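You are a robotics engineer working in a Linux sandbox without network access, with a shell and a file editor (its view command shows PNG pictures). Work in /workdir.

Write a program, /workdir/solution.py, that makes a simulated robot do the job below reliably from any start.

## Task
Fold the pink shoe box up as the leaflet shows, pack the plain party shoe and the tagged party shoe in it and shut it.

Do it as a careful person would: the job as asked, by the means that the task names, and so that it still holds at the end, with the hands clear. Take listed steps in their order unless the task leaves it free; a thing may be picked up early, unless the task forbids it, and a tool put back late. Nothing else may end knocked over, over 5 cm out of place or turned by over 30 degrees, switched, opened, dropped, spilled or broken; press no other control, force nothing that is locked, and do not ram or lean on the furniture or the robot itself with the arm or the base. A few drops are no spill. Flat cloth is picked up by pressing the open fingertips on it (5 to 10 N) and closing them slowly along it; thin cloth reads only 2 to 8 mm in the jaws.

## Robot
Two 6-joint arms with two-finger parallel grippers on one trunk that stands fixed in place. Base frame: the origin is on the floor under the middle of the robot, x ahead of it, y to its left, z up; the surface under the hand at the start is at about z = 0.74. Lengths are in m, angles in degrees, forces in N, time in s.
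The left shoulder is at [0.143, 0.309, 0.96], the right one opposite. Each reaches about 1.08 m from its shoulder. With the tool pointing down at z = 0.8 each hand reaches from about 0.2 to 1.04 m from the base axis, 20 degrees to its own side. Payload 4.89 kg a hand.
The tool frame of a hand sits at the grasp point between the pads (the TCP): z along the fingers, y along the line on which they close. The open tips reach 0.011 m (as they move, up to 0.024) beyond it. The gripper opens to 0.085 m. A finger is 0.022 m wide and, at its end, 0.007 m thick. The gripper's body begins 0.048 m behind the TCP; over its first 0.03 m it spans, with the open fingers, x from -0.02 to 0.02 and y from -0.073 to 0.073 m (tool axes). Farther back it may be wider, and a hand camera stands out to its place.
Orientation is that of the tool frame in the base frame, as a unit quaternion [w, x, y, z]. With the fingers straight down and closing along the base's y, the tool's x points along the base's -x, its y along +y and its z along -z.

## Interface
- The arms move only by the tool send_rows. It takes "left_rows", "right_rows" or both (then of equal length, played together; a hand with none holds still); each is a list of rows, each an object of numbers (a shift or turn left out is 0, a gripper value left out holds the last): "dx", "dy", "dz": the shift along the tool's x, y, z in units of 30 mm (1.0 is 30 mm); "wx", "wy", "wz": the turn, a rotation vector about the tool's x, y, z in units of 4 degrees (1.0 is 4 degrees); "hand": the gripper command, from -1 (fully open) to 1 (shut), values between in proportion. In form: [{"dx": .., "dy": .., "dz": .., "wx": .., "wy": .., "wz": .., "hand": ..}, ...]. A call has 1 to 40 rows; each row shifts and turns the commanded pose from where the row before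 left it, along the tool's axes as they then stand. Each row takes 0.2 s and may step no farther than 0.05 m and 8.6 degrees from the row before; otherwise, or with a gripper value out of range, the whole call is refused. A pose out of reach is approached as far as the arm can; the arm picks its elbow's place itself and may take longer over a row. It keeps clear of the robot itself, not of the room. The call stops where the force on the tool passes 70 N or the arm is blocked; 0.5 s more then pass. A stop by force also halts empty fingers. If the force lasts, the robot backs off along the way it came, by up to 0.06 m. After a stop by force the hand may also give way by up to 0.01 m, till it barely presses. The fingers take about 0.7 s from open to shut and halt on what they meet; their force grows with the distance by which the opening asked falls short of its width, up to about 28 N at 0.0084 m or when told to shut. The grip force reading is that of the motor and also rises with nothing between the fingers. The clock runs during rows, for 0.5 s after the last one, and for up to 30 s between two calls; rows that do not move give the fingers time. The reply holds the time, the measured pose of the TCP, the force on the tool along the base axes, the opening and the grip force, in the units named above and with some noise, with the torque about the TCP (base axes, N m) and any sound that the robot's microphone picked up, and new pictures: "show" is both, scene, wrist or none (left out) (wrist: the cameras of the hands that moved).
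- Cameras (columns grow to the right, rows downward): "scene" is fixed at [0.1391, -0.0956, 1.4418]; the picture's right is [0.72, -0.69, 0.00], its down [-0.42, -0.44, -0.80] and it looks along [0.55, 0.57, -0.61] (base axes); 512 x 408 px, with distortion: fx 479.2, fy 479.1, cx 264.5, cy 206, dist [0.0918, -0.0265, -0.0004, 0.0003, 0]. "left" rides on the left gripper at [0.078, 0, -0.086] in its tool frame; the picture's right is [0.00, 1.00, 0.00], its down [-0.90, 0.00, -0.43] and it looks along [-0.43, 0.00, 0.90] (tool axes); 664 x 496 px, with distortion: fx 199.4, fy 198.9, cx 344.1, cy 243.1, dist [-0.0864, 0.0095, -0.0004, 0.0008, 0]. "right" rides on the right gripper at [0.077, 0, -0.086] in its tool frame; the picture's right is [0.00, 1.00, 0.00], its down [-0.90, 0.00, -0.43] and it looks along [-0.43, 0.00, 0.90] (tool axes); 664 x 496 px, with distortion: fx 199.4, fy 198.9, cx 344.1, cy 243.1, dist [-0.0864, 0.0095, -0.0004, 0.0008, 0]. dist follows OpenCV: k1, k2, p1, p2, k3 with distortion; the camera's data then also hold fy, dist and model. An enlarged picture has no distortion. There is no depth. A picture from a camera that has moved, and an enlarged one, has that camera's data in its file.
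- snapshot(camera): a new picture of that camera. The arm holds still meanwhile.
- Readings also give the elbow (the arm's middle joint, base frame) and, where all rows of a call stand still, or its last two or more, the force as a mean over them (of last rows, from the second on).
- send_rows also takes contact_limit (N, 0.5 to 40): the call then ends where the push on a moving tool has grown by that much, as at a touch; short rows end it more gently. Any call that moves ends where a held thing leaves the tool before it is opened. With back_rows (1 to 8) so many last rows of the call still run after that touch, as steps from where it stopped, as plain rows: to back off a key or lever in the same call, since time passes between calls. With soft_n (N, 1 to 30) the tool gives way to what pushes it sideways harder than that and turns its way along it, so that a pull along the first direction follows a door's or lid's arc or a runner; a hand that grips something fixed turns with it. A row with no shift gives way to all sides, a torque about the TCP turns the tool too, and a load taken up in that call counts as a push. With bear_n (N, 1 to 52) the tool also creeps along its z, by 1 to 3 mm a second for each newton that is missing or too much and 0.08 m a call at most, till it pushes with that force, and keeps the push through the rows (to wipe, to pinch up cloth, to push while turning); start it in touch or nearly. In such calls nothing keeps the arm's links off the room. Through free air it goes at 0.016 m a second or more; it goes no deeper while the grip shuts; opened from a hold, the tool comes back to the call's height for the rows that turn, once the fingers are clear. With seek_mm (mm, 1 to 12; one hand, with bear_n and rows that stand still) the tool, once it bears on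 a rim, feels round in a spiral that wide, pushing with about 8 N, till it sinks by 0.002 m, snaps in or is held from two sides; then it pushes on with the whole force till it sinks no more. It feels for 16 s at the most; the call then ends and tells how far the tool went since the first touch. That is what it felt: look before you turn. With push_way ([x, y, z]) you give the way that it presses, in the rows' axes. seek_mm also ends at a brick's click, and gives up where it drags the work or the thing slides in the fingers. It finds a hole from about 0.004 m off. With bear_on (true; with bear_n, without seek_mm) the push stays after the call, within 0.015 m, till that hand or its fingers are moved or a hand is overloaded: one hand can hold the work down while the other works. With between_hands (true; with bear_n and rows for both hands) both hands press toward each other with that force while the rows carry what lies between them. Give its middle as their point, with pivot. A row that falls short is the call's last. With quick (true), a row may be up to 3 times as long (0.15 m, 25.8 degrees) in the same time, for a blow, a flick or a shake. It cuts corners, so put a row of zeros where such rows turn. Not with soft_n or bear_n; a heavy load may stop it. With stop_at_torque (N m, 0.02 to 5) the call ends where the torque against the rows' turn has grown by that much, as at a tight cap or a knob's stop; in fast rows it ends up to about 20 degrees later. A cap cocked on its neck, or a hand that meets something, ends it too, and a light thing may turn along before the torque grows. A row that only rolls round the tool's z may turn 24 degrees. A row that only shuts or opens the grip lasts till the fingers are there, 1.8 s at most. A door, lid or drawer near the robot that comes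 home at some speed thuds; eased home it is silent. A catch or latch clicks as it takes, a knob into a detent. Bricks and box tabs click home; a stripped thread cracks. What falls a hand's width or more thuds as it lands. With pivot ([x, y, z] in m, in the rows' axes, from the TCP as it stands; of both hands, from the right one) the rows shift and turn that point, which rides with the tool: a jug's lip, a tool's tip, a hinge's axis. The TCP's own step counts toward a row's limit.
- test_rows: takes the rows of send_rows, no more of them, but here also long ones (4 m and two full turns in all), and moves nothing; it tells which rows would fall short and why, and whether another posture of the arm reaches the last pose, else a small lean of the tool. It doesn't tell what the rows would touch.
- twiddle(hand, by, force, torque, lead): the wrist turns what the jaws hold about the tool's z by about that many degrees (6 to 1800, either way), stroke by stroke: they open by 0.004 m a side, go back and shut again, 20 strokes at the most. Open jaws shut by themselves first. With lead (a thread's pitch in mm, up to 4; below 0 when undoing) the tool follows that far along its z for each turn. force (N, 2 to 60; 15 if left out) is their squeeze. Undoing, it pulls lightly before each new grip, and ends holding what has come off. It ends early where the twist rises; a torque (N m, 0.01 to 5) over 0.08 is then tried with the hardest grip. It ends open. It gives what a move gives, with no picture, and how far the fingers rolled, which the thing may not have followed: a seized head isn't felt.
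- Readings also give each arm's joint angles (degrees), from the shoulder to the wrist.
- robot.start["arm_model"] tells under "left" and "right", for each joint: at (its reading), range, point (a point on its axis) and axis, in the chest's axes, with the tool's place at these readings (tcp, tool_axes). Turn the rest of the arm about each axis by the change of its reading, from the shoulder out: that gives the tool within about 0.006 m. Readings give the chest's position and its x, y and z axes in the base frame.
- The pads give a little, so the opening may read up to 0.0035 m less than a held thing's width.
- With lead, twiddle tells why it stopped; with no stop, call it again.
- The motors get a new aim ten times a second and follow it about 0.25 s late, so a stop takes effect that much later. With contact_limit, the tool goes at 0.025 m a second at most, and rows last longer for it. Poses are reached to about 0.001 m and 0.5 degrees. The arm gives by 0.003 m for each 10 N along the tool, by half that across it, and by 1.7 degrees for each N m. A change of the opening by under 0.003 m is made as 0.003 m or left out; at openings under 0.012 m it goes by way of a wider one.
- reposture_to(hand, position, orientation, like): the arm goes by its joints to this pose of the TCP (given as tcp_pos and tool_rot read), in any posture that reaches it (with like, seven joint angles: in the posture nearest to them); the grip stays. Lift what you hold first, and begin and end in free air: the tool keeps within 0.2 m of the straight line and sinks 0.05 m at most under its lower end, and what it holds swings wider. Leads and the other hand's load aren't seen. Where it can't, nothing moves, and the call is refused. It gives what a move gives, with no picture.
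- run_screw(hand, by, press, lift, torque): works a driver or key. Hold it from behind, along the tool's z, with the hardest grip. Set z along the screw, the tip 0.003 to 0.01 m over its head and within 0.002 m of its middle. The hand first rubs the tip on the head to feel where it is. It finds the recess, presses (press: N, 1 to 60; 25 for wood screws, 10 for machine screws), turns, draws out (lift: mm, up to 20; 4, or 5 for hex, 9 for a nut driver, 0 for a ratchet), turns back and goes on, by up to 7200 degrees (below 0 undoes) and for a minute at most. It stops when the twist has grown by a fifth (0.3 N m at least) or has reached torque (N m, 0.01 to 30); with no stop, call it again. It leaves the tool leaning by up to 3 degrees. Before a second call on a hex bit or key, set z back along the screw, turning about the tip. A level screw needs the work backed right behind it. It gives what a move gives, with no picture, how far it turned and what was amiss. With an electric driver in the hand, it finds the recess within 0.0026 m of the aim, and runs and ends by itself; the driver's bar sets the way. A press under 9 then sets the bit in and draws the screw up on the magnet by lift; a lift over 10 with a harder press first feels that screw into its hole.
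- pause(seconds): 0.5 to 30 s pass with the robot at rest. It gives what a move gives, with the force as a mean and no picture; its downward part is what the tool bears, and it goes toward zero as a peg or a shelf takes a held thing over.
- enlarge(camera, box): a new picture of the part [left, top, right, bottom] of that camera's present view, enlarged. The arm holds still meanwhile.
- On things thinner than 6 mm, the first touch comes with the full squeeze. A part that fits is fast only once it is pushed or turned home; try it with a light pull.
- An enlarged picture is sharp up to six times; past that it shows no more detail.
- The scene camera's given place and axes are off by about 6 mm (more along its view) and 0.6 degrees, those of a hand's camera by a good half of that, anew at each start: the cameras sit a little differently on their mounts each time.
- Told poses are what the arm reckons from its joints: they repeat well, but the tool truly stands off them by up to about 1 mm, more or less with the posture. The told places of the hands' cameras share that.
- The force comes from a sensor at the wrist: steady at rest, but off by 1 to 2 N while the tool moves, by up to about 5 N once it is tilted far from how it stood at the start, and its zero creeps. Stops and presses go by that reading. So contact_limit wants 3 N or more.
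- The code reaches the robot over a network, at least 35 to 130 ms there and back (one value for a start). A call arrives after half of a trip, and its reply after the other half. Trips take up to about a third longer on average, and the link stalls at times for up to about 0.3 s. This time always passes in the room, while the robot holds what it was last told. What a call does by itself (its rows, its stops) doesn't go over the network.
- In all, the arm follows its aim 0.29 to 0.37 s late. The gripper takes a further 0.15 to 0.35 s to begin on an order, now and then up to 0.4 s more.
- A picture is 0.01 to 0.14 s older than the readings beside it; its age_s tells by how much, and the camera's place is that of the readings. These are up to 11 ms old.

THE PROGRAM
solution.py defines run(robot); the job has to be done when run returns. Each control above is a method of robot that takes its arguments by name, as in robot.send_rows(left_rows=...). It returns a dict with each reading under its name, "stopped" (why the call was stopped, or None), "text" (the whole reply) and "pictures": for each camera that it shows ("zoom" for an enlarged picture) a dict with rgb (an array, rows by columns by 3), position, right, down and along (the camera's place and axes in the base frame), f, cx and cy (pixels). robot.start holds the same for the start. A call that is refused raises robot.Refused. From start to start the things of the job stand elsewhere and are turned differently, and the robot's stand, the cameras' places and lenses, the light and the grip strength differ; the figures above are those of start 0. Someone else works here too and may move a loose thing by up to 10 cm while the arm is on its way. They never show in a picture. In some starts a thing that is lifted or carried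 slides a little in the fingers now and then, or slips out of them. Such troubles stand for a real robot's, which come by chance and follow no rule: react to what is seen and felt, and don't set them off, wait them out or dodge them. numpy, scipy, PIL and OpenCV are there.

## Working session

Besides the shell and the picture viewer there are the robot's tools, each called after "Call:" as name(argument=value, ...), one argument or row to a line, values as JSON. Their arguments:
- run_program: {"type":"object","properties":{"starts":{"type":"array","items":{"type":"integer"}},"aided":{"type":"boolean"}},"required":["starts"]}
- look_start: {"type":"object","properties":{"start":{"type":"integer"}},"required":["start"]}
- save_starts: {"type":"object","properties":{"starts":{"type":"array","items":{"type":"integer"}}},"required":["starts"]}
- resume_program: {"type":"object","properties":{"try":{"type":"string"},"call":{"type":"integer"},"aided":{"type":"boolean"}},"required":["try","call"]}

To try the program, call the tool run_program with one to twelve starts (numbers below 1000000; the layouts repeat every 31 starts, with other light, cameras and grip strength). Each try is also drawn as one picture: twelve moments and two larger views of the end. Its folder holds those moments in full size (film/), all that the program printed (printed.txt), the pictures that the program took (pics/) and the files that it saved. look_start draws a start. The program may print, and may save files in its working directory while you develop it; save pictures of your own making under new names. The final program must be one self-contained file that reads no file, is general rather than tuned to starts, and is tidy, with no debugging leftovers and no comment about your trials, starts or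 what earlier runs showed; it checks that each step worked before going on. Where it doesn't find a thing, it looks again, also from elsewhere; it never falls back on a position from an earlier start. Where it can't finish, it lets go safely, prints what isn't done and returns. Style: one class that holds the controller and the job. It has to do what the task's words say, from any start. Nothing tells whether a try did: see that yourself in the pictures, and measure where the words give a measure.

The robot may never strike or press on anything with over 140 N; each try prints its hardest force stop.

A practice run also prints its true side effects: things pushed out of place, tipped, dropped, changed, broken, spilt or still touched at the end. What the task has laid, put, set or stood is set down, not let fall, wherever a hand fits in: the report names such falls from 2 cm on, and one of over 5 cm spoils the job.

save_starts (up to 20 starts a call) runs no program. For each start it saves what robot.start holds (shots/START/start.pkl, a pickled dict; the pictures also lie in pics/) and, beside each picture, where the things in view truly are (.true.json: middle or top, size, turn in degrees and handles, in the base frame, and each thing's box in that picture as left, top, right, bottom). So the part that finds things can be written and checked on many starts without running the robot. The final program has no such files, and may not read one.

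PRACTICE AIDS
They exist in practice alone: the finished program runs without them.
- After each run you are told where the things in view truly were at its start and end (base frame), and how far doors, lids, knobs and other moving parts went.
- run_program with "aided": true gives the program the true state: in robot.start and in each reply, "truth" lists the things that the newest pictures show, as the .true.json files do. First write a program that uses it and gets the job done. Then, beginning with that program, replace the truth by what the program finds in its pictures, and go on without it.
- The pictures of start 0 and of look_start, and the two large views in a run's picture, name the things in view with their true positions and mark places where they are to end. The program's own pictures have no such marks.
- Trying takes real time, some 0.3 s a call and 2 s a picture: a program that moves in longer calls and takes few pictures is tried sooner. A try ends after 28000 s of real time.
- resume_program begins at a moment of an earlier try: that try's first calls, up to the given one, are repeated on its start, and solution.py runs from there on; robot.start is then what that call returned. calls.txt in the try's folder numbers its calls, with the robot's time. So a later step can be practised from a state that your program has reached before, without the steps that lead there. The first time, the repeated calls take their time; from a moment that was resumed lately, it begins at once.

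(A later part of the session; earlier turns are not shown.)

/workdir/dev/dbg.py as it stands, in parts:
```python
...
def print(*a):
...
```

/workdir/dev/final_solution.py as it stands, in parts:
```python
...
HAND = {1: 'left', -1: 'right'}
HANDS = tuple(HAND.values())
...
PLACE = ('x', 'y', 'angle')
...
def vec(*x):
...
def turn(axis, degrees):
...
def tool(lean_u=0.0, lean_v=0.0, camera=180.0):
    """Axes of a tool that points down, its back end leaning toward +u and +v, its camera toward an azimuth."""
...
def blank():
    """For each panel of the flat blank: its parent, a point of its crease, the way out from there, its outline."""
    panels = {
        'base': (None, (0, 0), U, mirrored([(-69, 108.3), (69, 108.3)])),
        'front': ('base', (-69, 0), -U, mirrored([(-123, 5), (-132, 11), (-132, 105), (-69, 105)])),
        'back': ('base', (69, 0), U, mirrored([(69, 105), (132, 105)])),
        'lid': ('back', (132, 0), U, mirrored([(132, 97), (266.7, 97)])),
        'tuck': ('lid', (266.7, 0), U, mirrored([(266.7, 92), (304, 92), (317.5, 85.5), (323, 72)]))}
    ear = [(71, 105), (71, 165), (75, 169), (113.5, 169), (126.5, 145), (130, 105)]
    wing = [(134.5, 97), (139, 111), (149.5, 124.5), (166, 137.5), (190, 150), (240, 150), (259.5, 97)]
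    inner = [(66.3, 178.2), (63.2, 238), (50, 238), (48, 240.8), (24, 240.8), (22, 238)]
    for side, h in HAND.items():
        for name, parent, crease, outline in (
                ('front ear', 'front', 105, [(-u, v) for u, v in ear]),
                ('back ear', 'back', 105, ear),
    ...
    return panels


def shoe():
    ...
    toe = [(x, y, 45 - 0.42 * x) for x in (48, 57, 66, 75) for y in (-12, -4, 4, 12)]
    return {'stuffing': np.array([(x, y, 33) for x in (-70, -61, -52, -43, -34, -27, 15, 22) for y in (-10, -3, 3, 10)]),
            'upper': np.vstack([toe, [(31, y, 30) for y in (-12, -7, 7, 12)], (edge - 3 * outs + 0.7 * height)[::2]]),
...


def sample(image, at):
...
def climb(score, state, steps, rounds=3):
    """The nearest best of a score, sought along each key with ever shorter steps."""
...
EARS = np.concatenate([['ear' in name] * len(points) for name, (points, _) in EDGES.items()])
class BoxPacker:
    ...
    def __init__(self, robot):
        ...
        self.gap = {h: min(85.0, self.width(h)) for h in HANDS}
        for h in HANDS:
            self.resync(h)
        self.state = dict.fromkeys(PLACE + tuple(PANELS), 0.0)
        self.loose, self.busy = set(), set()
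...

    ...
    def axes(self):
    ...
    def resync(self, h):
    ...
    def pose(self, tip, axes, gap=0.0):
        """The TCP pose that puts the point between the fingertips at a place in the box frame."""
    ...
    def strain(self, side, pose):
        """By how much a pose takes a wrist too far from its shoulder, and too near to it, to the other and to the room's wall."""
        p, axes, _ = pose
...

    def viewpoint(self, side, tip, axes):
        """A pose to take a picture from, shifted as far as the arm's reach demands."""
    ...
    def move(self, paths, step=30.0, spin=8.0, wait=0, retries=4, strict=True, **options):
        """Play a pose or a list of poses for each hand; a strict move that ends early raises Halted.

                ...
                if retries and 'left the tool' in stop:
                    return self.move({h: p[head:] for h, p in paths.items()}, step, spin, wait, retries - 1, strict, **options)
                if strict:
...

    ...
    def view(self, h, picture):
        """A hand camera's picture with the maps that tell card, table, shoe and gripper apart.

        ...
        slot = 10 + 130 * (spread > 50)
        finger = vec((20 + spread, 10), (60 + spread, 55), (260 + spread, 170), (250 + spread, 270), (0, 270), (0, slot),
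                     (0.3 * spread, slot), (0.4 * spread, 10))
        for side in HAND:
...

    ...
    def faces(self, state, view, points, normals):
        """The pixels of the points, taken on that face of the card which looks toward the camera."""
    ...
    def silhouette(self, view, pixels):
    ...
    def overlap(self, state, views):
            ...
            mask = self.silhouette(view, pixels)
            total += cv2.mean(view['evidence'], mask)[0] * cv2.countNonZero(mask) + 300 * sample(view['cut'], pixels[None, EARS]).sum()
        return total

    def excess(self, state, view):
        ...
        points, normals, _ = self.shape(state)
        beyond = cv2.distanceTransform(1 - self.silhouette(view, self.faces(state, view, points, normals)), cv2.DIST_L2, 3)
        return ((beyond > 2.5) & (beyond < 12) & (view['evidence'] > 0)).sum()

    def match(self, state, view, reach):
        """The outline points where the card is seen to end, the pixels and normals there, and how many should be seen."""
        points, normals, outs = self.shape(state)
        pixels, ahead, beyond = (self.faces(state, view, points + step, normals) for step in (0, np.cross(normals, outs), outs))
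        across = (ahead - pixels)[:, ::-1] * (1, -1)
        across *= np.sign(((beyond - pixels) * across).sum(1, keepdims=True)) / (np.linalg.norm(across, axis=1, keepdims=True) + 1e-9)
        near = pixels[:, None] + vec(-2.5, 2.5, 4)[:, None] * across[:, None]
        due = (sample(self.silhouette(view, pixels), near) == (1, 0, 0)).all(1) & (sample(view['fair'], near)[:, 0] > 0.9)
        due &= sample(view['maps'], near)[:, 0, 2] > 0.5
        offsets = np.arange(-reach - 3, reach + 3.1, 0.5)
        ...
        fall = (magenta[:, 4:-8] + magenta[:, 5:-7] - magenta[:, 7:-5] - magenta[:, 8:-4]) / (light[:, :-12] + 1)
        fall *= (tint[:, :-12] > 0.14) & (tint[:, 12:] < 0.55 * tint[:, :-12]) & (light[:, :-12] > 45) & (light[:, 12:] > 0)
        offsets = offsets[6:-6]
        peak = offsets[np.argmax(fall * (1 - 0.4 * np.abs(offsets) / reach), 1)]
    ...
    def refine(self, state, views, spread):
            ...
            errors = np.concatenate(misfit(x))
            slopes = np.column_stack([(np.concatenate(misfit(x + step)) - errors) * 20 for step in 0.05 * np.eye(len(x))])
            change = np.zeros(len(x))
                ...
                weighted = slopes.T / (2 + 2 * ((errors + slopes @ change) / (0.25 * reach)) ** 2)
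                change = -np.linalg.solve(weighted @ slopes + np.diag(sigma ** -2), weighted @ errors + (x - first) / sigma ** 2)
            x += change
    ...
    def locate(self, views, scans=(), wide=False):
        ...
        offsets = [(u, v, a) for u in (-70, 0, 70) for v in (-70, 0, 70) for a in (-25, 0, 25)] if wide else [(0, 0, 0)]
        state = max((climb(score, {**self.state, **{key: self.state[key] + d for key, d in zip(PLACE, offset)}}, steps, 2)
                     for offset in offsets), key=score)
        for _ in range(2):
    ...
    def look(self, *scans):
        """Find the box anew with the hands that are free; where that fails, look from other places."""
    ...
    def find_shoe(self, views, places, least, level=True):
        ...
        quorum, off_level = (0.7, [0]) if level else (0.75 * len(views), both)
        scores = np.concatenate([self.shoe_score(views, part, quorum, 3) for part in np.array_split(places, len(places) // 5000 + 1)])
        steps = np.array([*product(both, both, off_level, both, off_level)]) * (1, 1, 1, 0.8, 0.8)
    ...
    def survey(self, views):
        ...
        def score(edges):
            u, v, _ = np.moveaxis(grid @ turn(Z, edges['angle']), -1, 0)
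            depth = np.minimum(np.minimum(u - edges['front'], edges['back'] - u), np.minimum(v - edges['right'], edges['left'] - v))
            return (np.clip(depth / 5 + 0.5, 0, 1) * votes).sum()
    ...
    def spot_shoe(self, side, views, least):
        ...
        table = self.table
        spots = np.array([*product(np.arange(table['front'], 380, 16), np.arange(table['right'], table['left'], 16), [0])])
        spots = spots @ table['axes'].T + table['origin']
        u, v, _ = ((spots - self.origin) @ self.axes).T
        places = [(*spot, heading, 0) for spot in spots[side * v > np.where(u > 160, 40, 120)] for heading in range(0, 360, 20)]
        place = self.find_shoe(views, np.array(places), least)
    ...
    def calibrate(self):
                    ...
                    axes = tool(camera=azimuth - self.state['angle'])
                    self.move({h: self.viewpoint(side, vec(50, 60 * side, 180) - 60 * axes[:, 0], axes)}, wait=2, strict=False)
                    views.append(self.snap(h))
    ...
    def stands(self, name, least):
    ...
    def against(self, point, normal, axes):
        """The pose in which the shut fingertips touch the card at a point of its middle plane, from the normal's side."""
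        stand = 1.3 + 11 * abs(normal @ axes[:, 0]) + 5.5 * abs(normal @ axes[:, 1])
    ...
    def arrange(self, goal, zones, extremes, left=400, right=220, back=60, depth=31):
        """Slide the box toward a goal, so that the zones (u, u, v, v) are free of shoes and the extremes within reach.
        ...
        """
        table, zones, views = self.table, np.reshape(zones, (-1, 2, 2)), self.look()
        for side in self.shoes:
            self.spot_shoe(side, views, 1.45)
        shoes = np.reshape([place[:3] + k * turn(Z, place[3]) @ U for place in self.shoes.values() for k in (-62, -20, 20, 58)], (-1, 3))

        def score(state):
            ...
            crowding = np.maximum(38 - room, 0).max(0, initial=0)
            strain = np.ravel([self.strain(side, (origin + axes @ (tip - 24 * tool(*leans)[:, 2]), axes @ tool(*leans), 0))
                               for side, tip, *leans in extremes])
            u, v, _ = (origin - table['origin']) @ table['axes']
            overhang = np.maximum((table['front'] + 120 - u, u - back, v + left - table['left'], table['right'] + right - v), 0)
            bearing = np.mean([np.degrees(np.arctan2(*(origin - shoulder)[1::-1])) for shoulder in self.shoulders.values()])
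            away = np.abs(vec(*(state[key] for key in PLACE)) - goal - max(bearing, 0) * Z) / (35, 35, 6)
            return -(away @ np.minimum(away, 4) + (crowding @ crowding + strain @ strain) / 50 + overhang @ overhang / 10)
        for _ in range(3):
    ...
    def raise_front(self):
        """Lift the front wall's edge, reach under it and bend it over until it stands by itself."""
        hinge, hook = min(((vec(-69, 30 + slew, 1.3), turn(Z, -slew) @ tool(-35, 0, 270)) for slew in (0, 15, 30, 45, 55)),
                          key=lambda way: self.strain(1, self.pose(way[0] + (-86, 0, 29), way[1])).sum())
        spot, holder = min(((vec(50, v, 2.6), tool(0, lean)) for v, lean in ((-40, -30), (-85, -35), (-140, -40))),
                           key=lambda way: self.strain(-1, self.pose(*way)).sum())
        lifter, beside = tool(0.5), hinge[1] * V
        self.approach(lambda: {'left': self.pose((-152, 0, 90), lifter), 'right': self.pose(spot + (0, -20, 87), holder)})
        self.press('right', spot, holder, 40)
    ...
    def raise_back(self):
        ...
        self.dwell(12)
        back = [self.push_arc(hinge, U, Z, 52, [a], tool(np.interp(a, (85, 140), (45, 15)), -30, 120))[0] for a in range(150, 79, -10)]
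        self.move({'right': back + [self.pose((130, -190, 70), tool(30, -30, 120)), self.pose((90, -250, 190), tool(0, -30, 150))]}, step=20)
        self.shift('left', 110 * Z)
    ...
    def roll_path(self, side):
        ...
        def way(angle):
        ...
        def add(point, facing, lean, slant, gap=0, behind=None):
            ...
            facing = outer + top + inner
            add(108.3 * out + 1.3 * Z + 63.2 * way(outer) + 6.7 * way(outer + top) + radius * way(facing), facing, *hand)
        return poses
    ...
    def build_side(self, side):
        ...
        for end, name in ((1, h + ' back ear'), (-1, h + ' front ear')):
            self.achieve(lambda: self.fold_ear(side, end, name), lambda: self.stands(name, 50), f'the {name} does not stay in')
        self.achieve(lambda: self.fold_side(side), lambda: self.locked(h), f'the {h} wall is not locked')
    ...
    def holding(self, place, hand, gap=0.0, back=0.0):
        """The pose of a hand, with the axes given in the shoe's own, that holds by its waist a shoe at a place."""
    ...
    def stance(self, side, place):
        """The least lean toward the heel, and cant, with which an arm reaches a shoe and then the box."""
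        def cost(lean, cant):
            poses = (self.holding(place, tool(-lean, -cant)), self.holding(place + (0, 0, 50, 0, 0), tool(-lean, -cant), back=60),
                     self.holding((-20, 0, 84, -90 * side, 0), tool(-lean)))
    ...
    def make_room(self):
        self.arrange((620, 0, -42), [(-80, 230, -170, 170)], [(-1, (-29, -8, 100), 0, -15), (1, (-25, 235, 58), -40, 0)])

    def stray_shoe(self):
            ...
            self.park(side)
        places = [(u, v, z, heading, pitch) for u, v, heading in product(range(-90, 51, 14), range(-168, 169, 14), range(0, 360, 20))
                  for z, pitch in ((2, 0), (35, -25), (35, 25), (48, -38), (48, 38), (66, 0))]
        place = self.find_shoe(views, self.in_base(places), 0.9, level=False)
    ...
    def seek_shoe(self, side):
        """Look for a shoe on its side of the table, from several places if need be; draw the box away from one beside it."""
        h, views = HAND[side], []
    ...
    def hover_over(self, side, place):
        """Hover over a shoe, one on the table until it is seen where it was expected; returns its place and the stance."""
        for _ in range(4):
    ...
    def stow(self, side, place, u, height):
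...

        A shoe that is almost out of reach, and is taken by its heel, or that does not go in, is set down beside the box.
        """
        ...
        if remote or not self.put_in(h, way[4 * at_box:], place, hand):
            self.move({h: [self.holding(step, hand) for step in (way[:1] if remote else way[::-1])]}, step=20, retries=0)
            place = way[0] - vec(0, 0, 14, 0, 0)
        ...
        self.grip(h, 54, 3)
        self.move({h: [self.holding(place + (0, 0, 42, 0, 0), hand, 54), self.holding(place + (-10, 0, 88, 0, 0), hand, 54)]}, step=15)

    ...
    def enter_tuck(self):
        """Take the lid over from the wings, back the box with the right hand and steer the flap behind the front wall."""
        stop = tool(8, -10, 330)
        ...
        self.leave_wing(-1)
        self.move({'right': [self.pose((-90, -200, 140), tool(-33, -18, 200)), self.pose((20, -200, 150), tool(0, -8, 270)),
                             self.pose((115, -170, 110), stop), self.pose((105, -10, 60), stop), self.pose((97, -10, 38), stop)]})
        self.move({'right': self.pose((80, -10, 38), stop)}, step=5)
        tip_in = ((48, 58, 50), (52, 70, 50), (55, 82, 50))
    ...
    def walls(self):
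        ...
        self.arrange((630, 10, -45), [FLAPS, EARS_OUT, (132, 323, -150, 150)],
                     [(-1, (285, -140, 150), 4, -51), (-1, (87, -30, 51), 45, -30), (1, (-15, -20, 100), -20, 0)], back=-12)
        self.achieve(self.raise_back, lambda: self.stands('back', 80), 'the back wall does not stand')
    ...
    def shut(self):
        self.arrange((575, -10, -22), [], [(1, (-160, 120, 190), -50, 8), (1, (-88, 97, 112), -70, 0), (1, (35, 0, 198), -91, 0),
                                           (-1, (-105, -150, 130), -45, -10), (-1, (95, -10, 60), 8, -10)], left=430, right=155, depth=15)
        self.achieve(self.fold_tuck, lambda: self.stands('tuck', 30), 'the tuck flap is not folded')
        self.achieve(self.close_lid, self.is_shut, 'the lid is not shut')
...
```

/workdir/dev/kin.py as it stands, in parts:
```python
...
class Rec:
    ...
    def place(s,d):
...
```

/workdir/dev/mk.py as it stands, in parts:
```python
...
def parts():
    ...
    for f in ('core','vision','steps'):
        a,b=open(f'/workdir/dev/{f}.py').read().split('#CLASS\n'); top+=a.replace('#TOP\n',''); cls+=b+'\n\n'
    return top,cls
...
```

```bash
cd /workdir/dev; cp final_solution.py /tmp/before.py; for f in core vision steps; do cp $f.py ${f}_v13.py; done
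cat > /tmp/wrap.py <<'EOF'
S={f:open(f'/workdir/dev/{f}.py').read() for f in ('core','vision','steps')}
def R(a,b):
    hits=[f for f in S if a in S[f]]
    assert len(hits)==1 and S[hits[0]].count(a)==1,(a,hits)
    S[hits[0]]=S[hits[0]].replace(a,b)
def W(head,tail,ind):
    R(head+' '+tail, head+'\n'+' '*ind+tail)
R("""    return {'stuffing': np.array([(x, y, 33) for x in (-70, -61, -52, -43, -34, -27, 15, 22) for y in (-10, -3, 3, 10)]),""",
  """    return {'stuffing': np.array([*product((-70, -61, -52, -43, -34, -27, 15, 22), (-10, -3, 3, 10), [33])]),""")
R('''"""By how much a pose takes a wrist too far from its shoulder, and too near to it, to the other and to the room's wall."""''',
  '''"""By how much a wrist is too far from its shoulder, and too near to it, to the other one and to the wall."""''')
R("""                    return self.move({h: p[head:] for h, p in paths.items()}, step, spin, wait, retries - 1, strict, **options)""",
  """                    rest = {h: p[head:] for h, p in paths.items()}
                    return self.move(rest, step, spin, wait, retries - 1, strict, **options)""")
R("""(250 + spread, 270), (0, 270), (0, slot),
                     (0.3 * spread""","""(250 + spread, 270), (0, 270),
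                     (0, slot), (0.3 * spread""")
R("""cv2.countNonZero(mask) + 300 * sample(view['cut'], pixels[None, EARS]).sum()""","""cv2.countNonZero(mask)
            total += 300 * sample(view['cut'], pixels[None, EARS]).sum()""")
R("""        beyond = cv2.distanceTransform(1 - self.silhouette(view, self.faces(state, view, points, normals)), cv2.DIST_L2, 3)""",
  """        mask = self.silhouette(view, self.faces(state, view, points, normals))
        beyond = cv2.distanceTransform(1 - mask, cv2.DIST_L2, 3)""")
R('''"""The outline points where the card is seen to end, the pixels and normals there, and how many should be seen."""''',
  '''"""The outline points where the card is seen to end, their pixels and normals, and how many should be seen."""''')
W("(self.faces(state, view, points + step, normals)","for step in (0, np.cross",33)
R("""        across *= np.sign(((beyond - pixels) * across).sum(1, keepdims=True)) / (np.linalg.norm(across, axis=1, keepdims=True) + 1e-9)""",
  """        across /= np.linalg.norm(across, axis=1, keepdims=True) + 1e-9
        across *= np.sign(((beyond - pixels) * across).sum(1, keepdims=True))""")
R(""".all(1) & (sample(view['fair'], near)[:, 0] > 0.9)
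        due &= sample(view['maps'], near)[:, 0, 2] > 0.5""",""".all(1)
        due &= (sample(view['fair'], near)[:, 0] > 0.9) & (sample(view['maps'], near)[:, 0, 2] > 0.5)""")
R("""tint[:, :-12]) & (light[:, :-12] > 45)""","""tint[:, :-12])
        fall *= (light[:, :-12] > 45)""")
W("- errors) * 20","for step in 0.05",38)
W("np.diag(sigma ** -2),","weighted @ errors",42)
R("""        state = max((climb(score, {**self.state, **{key: self.state[key] + d for key, d in zip(PLACE, offset)}}, steps, 2)
                     for offset in offsets), key=score)""","""        trials = [{**self.state, **{key: self.state[key] + d for key, d in zip(PLACE, offset)}} for offset in offsets]
        state = max((climb(score, trial, steps, 2) for trial in trials), key=score)""")
W("part, quorum, 3)","for part in",33)
R("""            depth = np.minimum(np.minimum(u - edges['front'], edges['back'] - u), np.minimum(v - edges['right'], edges['left'] - v))""",
  """            depth = np.min([u - edges['front'], edges['back'] - u, v - edges['right'], edges['left'] - v], 0)""")
R("""        spots = np.array([*product(np.arange(table['front'], 380, 16), np.arange(table['right'], table['left'], 16), [0])])
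        spots = spots @ table""","""        spots = product(np.arange(table['front'], 380, 16), np.arange(table['right'], table['left'], 16), [0])
        spots = np.array([*spots]) @ table""")
R("""        places = [(*spot, heading, 0) for spot in spots[side * v > np.where(u > 160, 40, 120)] for heading in range(0, 360, 20)]""",
  """        spots = spots[side * v > np.where(u > 160, 40, 120)]
        places = [(*spot, heading, 0) for spot in spots for heading in range(0, 360, 20)]""")
R("""                    self.move({h: self.viewpoint(side, vec(50, 60 * side, 180) - 60 * axes[:, 0], axes)}, wait=2, strict=False)""",
  """                    tip = vec(50, 60 * side, 180) - 60 * axes[:, 0]
                    self.move({h: self.viewpoint(side, tip, axes)}, wait=2, strict=False)""")
R('''"""The pose in which the shut fingertips touch the card at a point of its middle plane, from the normal's side."""''',
  '''"""The pose in which the shut fingertips touch the card, from the normal's side, at a point of its middle."""''')
W("turn(Z, place[3]) @ U","for place in self.shoes",28)
R("""            strain = np.ravel([self.strain(side, (origin + axes @ (tip - 24 * tool(*leans)[:, 2]), axes @ tool(*leans), 0))
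                               for side, tip, *leans in extremes])""","""            strain = np.ravel([self.strain(side, (origin + axes @ (tip - 24 * hand[:, 2]), axes @ hand, 0))
                               for side, tip, hand in extremes])""")
R("""        table, zones, views = self.table, np.reshape(zones, (-1, 2, 2)), self.look()
""","""        table, zones, views = self.table, np.reshape(zones, (-1, 2, 2)), self.look()
        extremes = [(side, tip, tool(*leans)) for side, tip, *leans in extremes]
""")
W("u - back,","v + left",35)
R("""            bearing = np.mean([np.degrees(np.arctan2(*(origin - shoulder)[1::-1])) for shoulder in self.shoulders.values()])""",
  """            bearing = np.mean([np.degrees(np.arctan2(*(origin - p)[1::-1])) for p in self.shoulders.values()])""")
R("""            return -(away @ np.minimum(away, 4) + (crowding @ crowding + strain @ strain) / 50 + overhang @ overhang / 10)""",
  """            hazard = (crowding @ crowding + strain @ strain) / 50 + overhang @ overhang / 10
            return -away @ np.minimum(away, 4) - hazard""")
R("""        hinge, hook = min(((vec(-69, 30 + slew, 1.3), turn(Z, -slew) @ tool(-35, 0, 270)) for slew in (0, 15, 30, 45, 55)),
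                          key=lambda way""","""        ways = [(vec(-69, 30 + slew, 1.3), turn(Z, -slew) @ tool(-35, 0, 270)) for slew in (0, 15, 30, 45, 55)]
        hinge, hook = min(ways, key=lambda way""")
R("""        spot, holder = min(((vec(50, v, 2.6), tool(0, lean)) for v, lean in ((-40, -30), (-85, -35), (-140, -40))),
                           key=lambda way""","""        ways = [(vec(50, v, 2.6), tool(0, lean)) for v, lean in ((-40, -30), (-85, -35), (-140, -40))]
        spot, holder = min(ways, key=lambda way""")
W("self.pose((-152, 0, 90), lifter),","'right'",31)
W("-30, 120))[0]","for a in range(150, 79",16)
W("tool(30, -30, 120)),","self.pose((90, -250",36)
R("""            add(108.3 * out + 1.3 * Z + 63.2 * way(outer) + 6.7 * way(outer + top) + radius * way(facing), facing, *hand)""",
  """            crease = 108.3 * out + 1.3 * Z + 63.2 * way(outer) + 6.7 * way(outer + top)
            add(crease + radius * way(facing), facing, *hand)""")
W("lambda: self.stands(name, 50),","f'the {name}",25)
W("poses = (self.holding(place, tool(-lean, -cant)),","self.holding(place + (0, 0, 50",21)
W("[(-80, 230, -170, 170)],","[(-1, (-29",21)
R("""        places = [(u, v, z, heading, pitch) for u, v, heading in product(""","""        places = [(u, v, z, heading, pitch)
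                  for u, v, heading in product(""")
R('''"""Look for a shoe on its side of the table, from several places if need be; draw the box away from one beside it."""''',
  '''"""Look for a shoe on its side of the table, from several places if need be; draw the box away if it is near."""''')
R('''"""Hover over a shoe, one on the table until it is seen where it was expected; returns its place and the stance."""''',
  '''"""Hover over a shoe, and seek it anew if it is not seen there; returns its place and the stance."""''')
R("""A shoe that is almost out of reach, and is taken by its heel, or that does not go in, is set down beside the box.""",
  """A shoe that can be reached only by its heel, or that does not go in, is set down beside the box.""")
R("""            self.move({h: [self.holding(step, hand) for step in (way[:1] if remote else way[::-1])]}, step=20, retries=0)""",
  """            back = way[:1] if remote else way[::-1]
            self.move({h: [self.holding(step, hand) for step in back]}, step=20, retries=0)""")
R("""[self.holding(place + (0, 0, 42, 0, 0), hand, 54), self.holding(place + (-10, 0, 88, 0, 0), hand, 54)]}""",
  """[self.holding(place + (du, 0, dz, 0, 0), hand, 54) for du, dz in ((0, 42), (-10, 88))]}""")
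R('''"""Take the lid over from the wings, back the box with the right hand and steer the flap behind the front wall."""''',
  '''"""Take the lid over from the wings, back the box with the right hand and steer the flap into it."""''')
R("""        self.move({'right': [self.pose((-90, -200, 140), tool(-33, -18, 200)), self.pose((20, -200, 150), tool(0, -8, 270)),
                             self.pose((115, -170, 110), stop), self.pose((105, -10, 60), stop), self.pose((97, -10, 38), stop)]})""",
  """        self.move({'right': [self.pose((-90, -200, 140), tool(-33, -18, 200)),
                             self.pose((20, -200, 150), tool(0, -8, 270)),
                             *(self.pose(tip, stop) for tip in ((115, -170, 110), (105, -10, 60), (97, -10, 38)))]})""")
W("(1, (-15, -20, 100), -20, 0)],","back=-12",21)
R("""        self.arrange((575, -10, -22), [], [(1, (-160, 120, 190), -50, 8), (1, (-88, 97, 112), -70, 0), (1, (35, 0, 198), -91, 0),
                                           (-1, (-105, -150, 130), -45, -10), (-1, (95, -10, 60), 8, -10)], left=430, right=155, depth=15)""",
  """        self.arrange((575, -10, -22), [],
                     [(1, (-160, 120, 190), -50, 8), (1, (-88, 97, 112), -70, 0), (1, (35, 0, 198), -91, 0),
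                      (-1, (-105, -150, 130), -45, -10), (-1, (95, -10, 60), 8, -10)], left=430, right=155, depth=15)""")
R("""        for side, h in HAND.items():
            self.resync(h)
            if self.tip""","""        for h in HANDS:
            self.resync(h)
            if self.tip""")
for f in S: open(f'/workdir/dev/{f}.py','w').write(S[f])
EOF
python3 /tmp/wrap.py && python3 final.py && awk 'length>120{print NR": "$0}' ../solution.py; diff <(python3 -c "import ast;print(ast.unparse(ast.parse(open('/tmp/before.py').read())))") <(python3 -c "import ast;print(ast.unparse(ast.parse(open('/workdir/solution.py').read())))") | grep -c '^[<>]'
```

```text
1228 lines; longest 120
["print('The box is folded, packed and shut.')", 'print(f\'Stopped: {error}. Not done: {", ".join(name for _, n']
76
```

Call:
run_program(
  starts=[45,46],
)

```text
start 45: the program ran to its end; ended at 697 s after 300 calls; force stops 0; side effects: none; picture: runs/084_start45/film.png
truly, at the start (base frame, m): pink shoe box middle [0.704, 0.084, 0.741], turned -143.0 degrees; plain party shoe middle [1.001, 0.085, 0.76], turned -48.0 degrees; pink shoe box inside top [0.707, 0.081, 0.743], turned -143.0 degrees; tagged party shoe middle [0.63, -0.249, 0.76], turned -35.0 degrees; pink shoe box right lid wing middle [0.728, -0.149, 0.741], turned to 0.0 degrees (shut 90.0, open 0.0); leaflet middle [0.942, -0.328, 0.873], turned -135.0 degrees; pink shoe box right back ear middle [0.654, -0.077, 0.741], turned to 0.0 degrees (shut 90.0, open 0.0); pink shoe box left front ear middle [0.754, 0.245, 0.741], turned to -0.0 degrees (shut 90.0, open 0.0); steel shank middle [0.522, -0.489, 0.779], turned 135.0 degrees; pink shoe box tuck flap middle [0.88, -0.152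, 0.741], turned to -0.0 degrees (shut 90.0, open 0.0); pink shoe box front wall middle [0.644, 0.165, 0.741], turned to 0.0 degrees (shut 90.0, open 0.0); pink shoe box lid middle [0.823, -0.076, 0.741], turned to -0.0 degrees (shut 90.0, open 0.0); pink shoe box left outer wall middle [0.816, 0.168, 0.741], turned to 0.0 degrees (shut 90.0, open 0.0); pink shoe box right inner wall middle [0.536, -0.041, 0.741], turned to 0.0 degrees (shut 90.0, open 0.0); pink shoe box left wall top middle [0.844, 0.189, 0.741], turned to 0.0 degrees (shut 90.0, open 0.0); pink shoe box right wall top middle [0.564, -0.02, 0.741], turned to 0.0 degrees (shut 90.0, open 0.0)
truly, at the end (base frame, m): pink shoe box right wall top middle [0.579, -0.127, 0.805], turned to 84.9 degrees (shut 90.0, open 0.0); pink shoe box left wall top middle [0.667, 0.064, 0.805], turned to 87.2 degrees (shut 90.0, open 0.0); pink shoe box right lid wing middle [0.581, -0.12, 0.779], turned to 88.4 degrees (shut 90.0, open 0.0); pink shoe box left lid wing middle [0.664, 0.058, 0.779], turned to 87.9 degrees (shut 90.0, open 0.0); pink shoe box right outer wall middle [0.577, -0.13, 0.773], turned to 89.6 degrees (shut 90.0, open 0.0); pink shoe box right inner wall middle [0.58, -0.124, 0.774], turned to 95.1 degrees (shut 90.0, open 0.0); pink shoe box left outer wall middle [0.669, 0.067, 0.773], turned to 89.6 degrees (shut 90.0, open 0.0); pink shoe box left inner wall middle [0.666, 0.061, 0.774], turned to 93.2 degrees (shut 90.0, open 0.0); pink shoe box lid middle [0.623, -0.032, 0.802], turned to 90.7 degrees (shut 90.0, open 0.0); pink shoe box front wall middle [0.56, -0.002, 0.773], turned to 89.2 degrees (shut 90.0, open 0.0); pink shoe box tuck flap middle [0.563, -0.003, 0.772], turned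 to 88.9 degrees (shut 90.0, open 0.0); pink shoe box back wall middle [0.685, -0.06, 0.773], turned to 91.2 degrees (shut 90.0, open 0.0); steel shank middle [0.522, -0.489, 0.779], turned 135.0 degrees; leather sole middle [0.438, -0.516, 0.782], turned 135.0 degrees; sole rest middle [0.456, -0.499, 0.77], turned 135.0 degrees
truly, parts that move: pink shoe box right lid wing turns from 90 (shut) to 0 (open) degrees: 0 at the start, -0.2 to 94.4 on the way, 88.4 at the end; pink shoe box right back ear turns from 90 (shut) to 0 (open) degrees: 0 at the start, -59.7 to 155.4 on the way, 89.6 at the end; pink shoe box left front ear turns from 90 (shut) to 0 (open) degrees: -0 at the start, -55.8 to 157.4 on the way, 89.6 at the end; pink shoe box tuck flap turns from 90 (shut) to 0 (open) degrees: -0 at the start, -0 to 128.7 on the way, 88.9 at the end; pink shoe box front wall turns from 90 (shut) to 0 (open) degrees: 0 at the start, 0 to 154.1 on the way, 89.2 at the end; pink shoe box lid turns from 90 (shut) to 0 (open) degrees: -0 at the start, -3.4 to 90.7 on the way, 90.7 at the end; pink shoe box left outer wall turns from 90 (shut) to 0 (open) degrees: 0 at the start, -0.1 to 90.5 on the way, 89.6 at the end; pink shoe box right inner wall turns from 90 (shut) to 0 (open) degrees: 0 at the start, 0 to 128.2 on the way, 95.1 at the end
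The box is folded, packed and shut.

start 46: the program ran to its end; ended at 730 s after 308 calls; force stops 0; side effects: none; picture: runs/084_start46/film.png
truly, at the start (base frame, m): pink shoe box middle [0.63, 0.035, 0.741], turned -120.0 degrees; plain party shoe middle [0.991, 0.069, 0.76], turned -43.0 degrees; pink shoe box inside top [0.633, 0.033, 0.743], turned -120.0 degrees; tagged party shoe middle [0.577, -0.283, 0.76], turned -68.0 degrees; steel shank middle [0.522, -0.489, 0.779], turned 135.0 degrees; pink shoe box right lid wing middle [0.742, -0.171, 0.741], turned to 0.0 degrees (shut 90.0, open 0.0); leather sole middle [0.438, -0.516, 0.782], turned 135.0 degrees; pink shoe box left inner wall middle [0.735, 0.215, 0.741], turned to 0.0 degrees (shut 90.0, open 0.0); pink shoe box left front ear middle [0.613, 0.202, 0.741], turned to -0.0 degrees (shut 90.0, open 0.0); sole rest middle [0.456, -0.499, 0.77], turned 135.0 degrees; pink shoe box right back ear middle [0.646, -0.133, 0.741], turned to 0.0 degrees (shut 90.0, open 0.0); pink shoe box left wall top middle [0.718, 0.186, 0.741], turned to 0.0 degrees (shut 90.0, open 0.0); pink shoe box left outer wall middle [0.7, 0.155, 0.741], turned to 0.0 degrees (shut 90.0, open 0.0); leaflet middle [0.957, -0.301, 0.873], turned -134.0 degrees; pink shoe box right inner wall middle [0.524, -0.146, 0.741], turned to 0.0 degrees (shut 90.0, open 0.0); pink shoe box right wall top middle [0.541, -0.116, 0.741], turned to 0.0 degrees (shut 90.0, open 0.0)
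truly, at the end (base frame, m): pink shoe box right wall top middle [0.574, -0.126, 0.805], turned to 84.5 degrees (shut 90.0, open 0.0); pink shoe box left wall top middle [0.658, 0.067, 0.805], turned to 85.1 degrees (shut 90.0, open 0.0); pink shoe box right lid wing middle [0.577, -0.119, 0.78], turned to 88.9 degrees (shut 90.0, open 0.0); pink shoe box left lid wing middle [0.654, 0.06, 0.78], turned to 87.9 degrees (shut 90.0, open 0.0); pink shoe box right outer wall middle [0.573, -0.129, 0.773], turned to 89.6 degrees (shut 90.0, open 0.0); pink shoe box right inner wall middle [0.576, -0.123, 0.774], turned to 94.9 degrees (shut 90.0, open 0.0); pink shoe box left outer wall middle [0.659, 0.07, 0.773], turned to 89.6 degrees (shut 90.0, open 0.0); pink shoe box left inner wall middle [0.657, 0.064, 0.774], turned to 95.2 degrees (shut 90.0, open 0.0); pink shoe box lid middle [0.617, -0.03, 0.803], turned to 90.0 degrees (shut 90.0, open 0.0); pink shoe box tuck flap middle [0.555, -0.003, 0.774], turned to 89.6 degrees (shut 90.0, open 0.0); pink shoe box front wall middle [0.552, -0.002, 0.773], turned to 89.3 degrees (shut 90.0, open 0.0); pink shoe box back wall middle [0.679, -0.057, 0.773], turned to 91.1 degrees (shut 90.0, open 0.0); steel shank middle [0.522, -0.489, 0.779], turned 135.0 degrees; leather sole middle [0.438, -0.516, 0.782], turned 135.0 degrees; sole rest middle [0.456, -0.499, 0.77], turned 135.0 degrees
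truly, parts that move: pink shoe box right lid wing turns from 90 (shut) to 0 (open) degrees: 0 at the start, -0.6 to 95.1 on the way, 88.9 at the end; pink shoe box left inner wall turns from 90 (shut) to 0 (open) degrees: 0 at the start, 0 to 133.2 on the way, 95.2 at the end; pink shoe box left front ear turns from 90 (shut) to 0 (open) degrees: -0 at the start, -52.6 to 158.7 on the way, 89.6 at the end; pink shoe box right back ear turns from 90 (shut) to 0 (open) degrees: 0 at the start, -67.6 to 154.8 on the way, 89.6 at the end; pink shoe box left wall top turns from 90 (shut) to 0 (open) degrees: 0 at the start, -0.7 to 89.8 on the way, 85.1 at the end; pink shoe box left outer wall turns from 90 (shut) to 0 (open) degrees: 0 at the start, -0.1 to 90.6 on the way, 89.6 at the end; pink shoe box right inner wall turns from 90 (shut) to 0 (open) degrees: 0 at the start, 0 to 126.9 on the way, 94.9 at the end; pink shoe box right wall top turns from 90 (shut) to 0 (open) degrees: 0 at the start, 0 to 88.7 on the way, 84.5 at the end
The box is folded, packed and shut.
```

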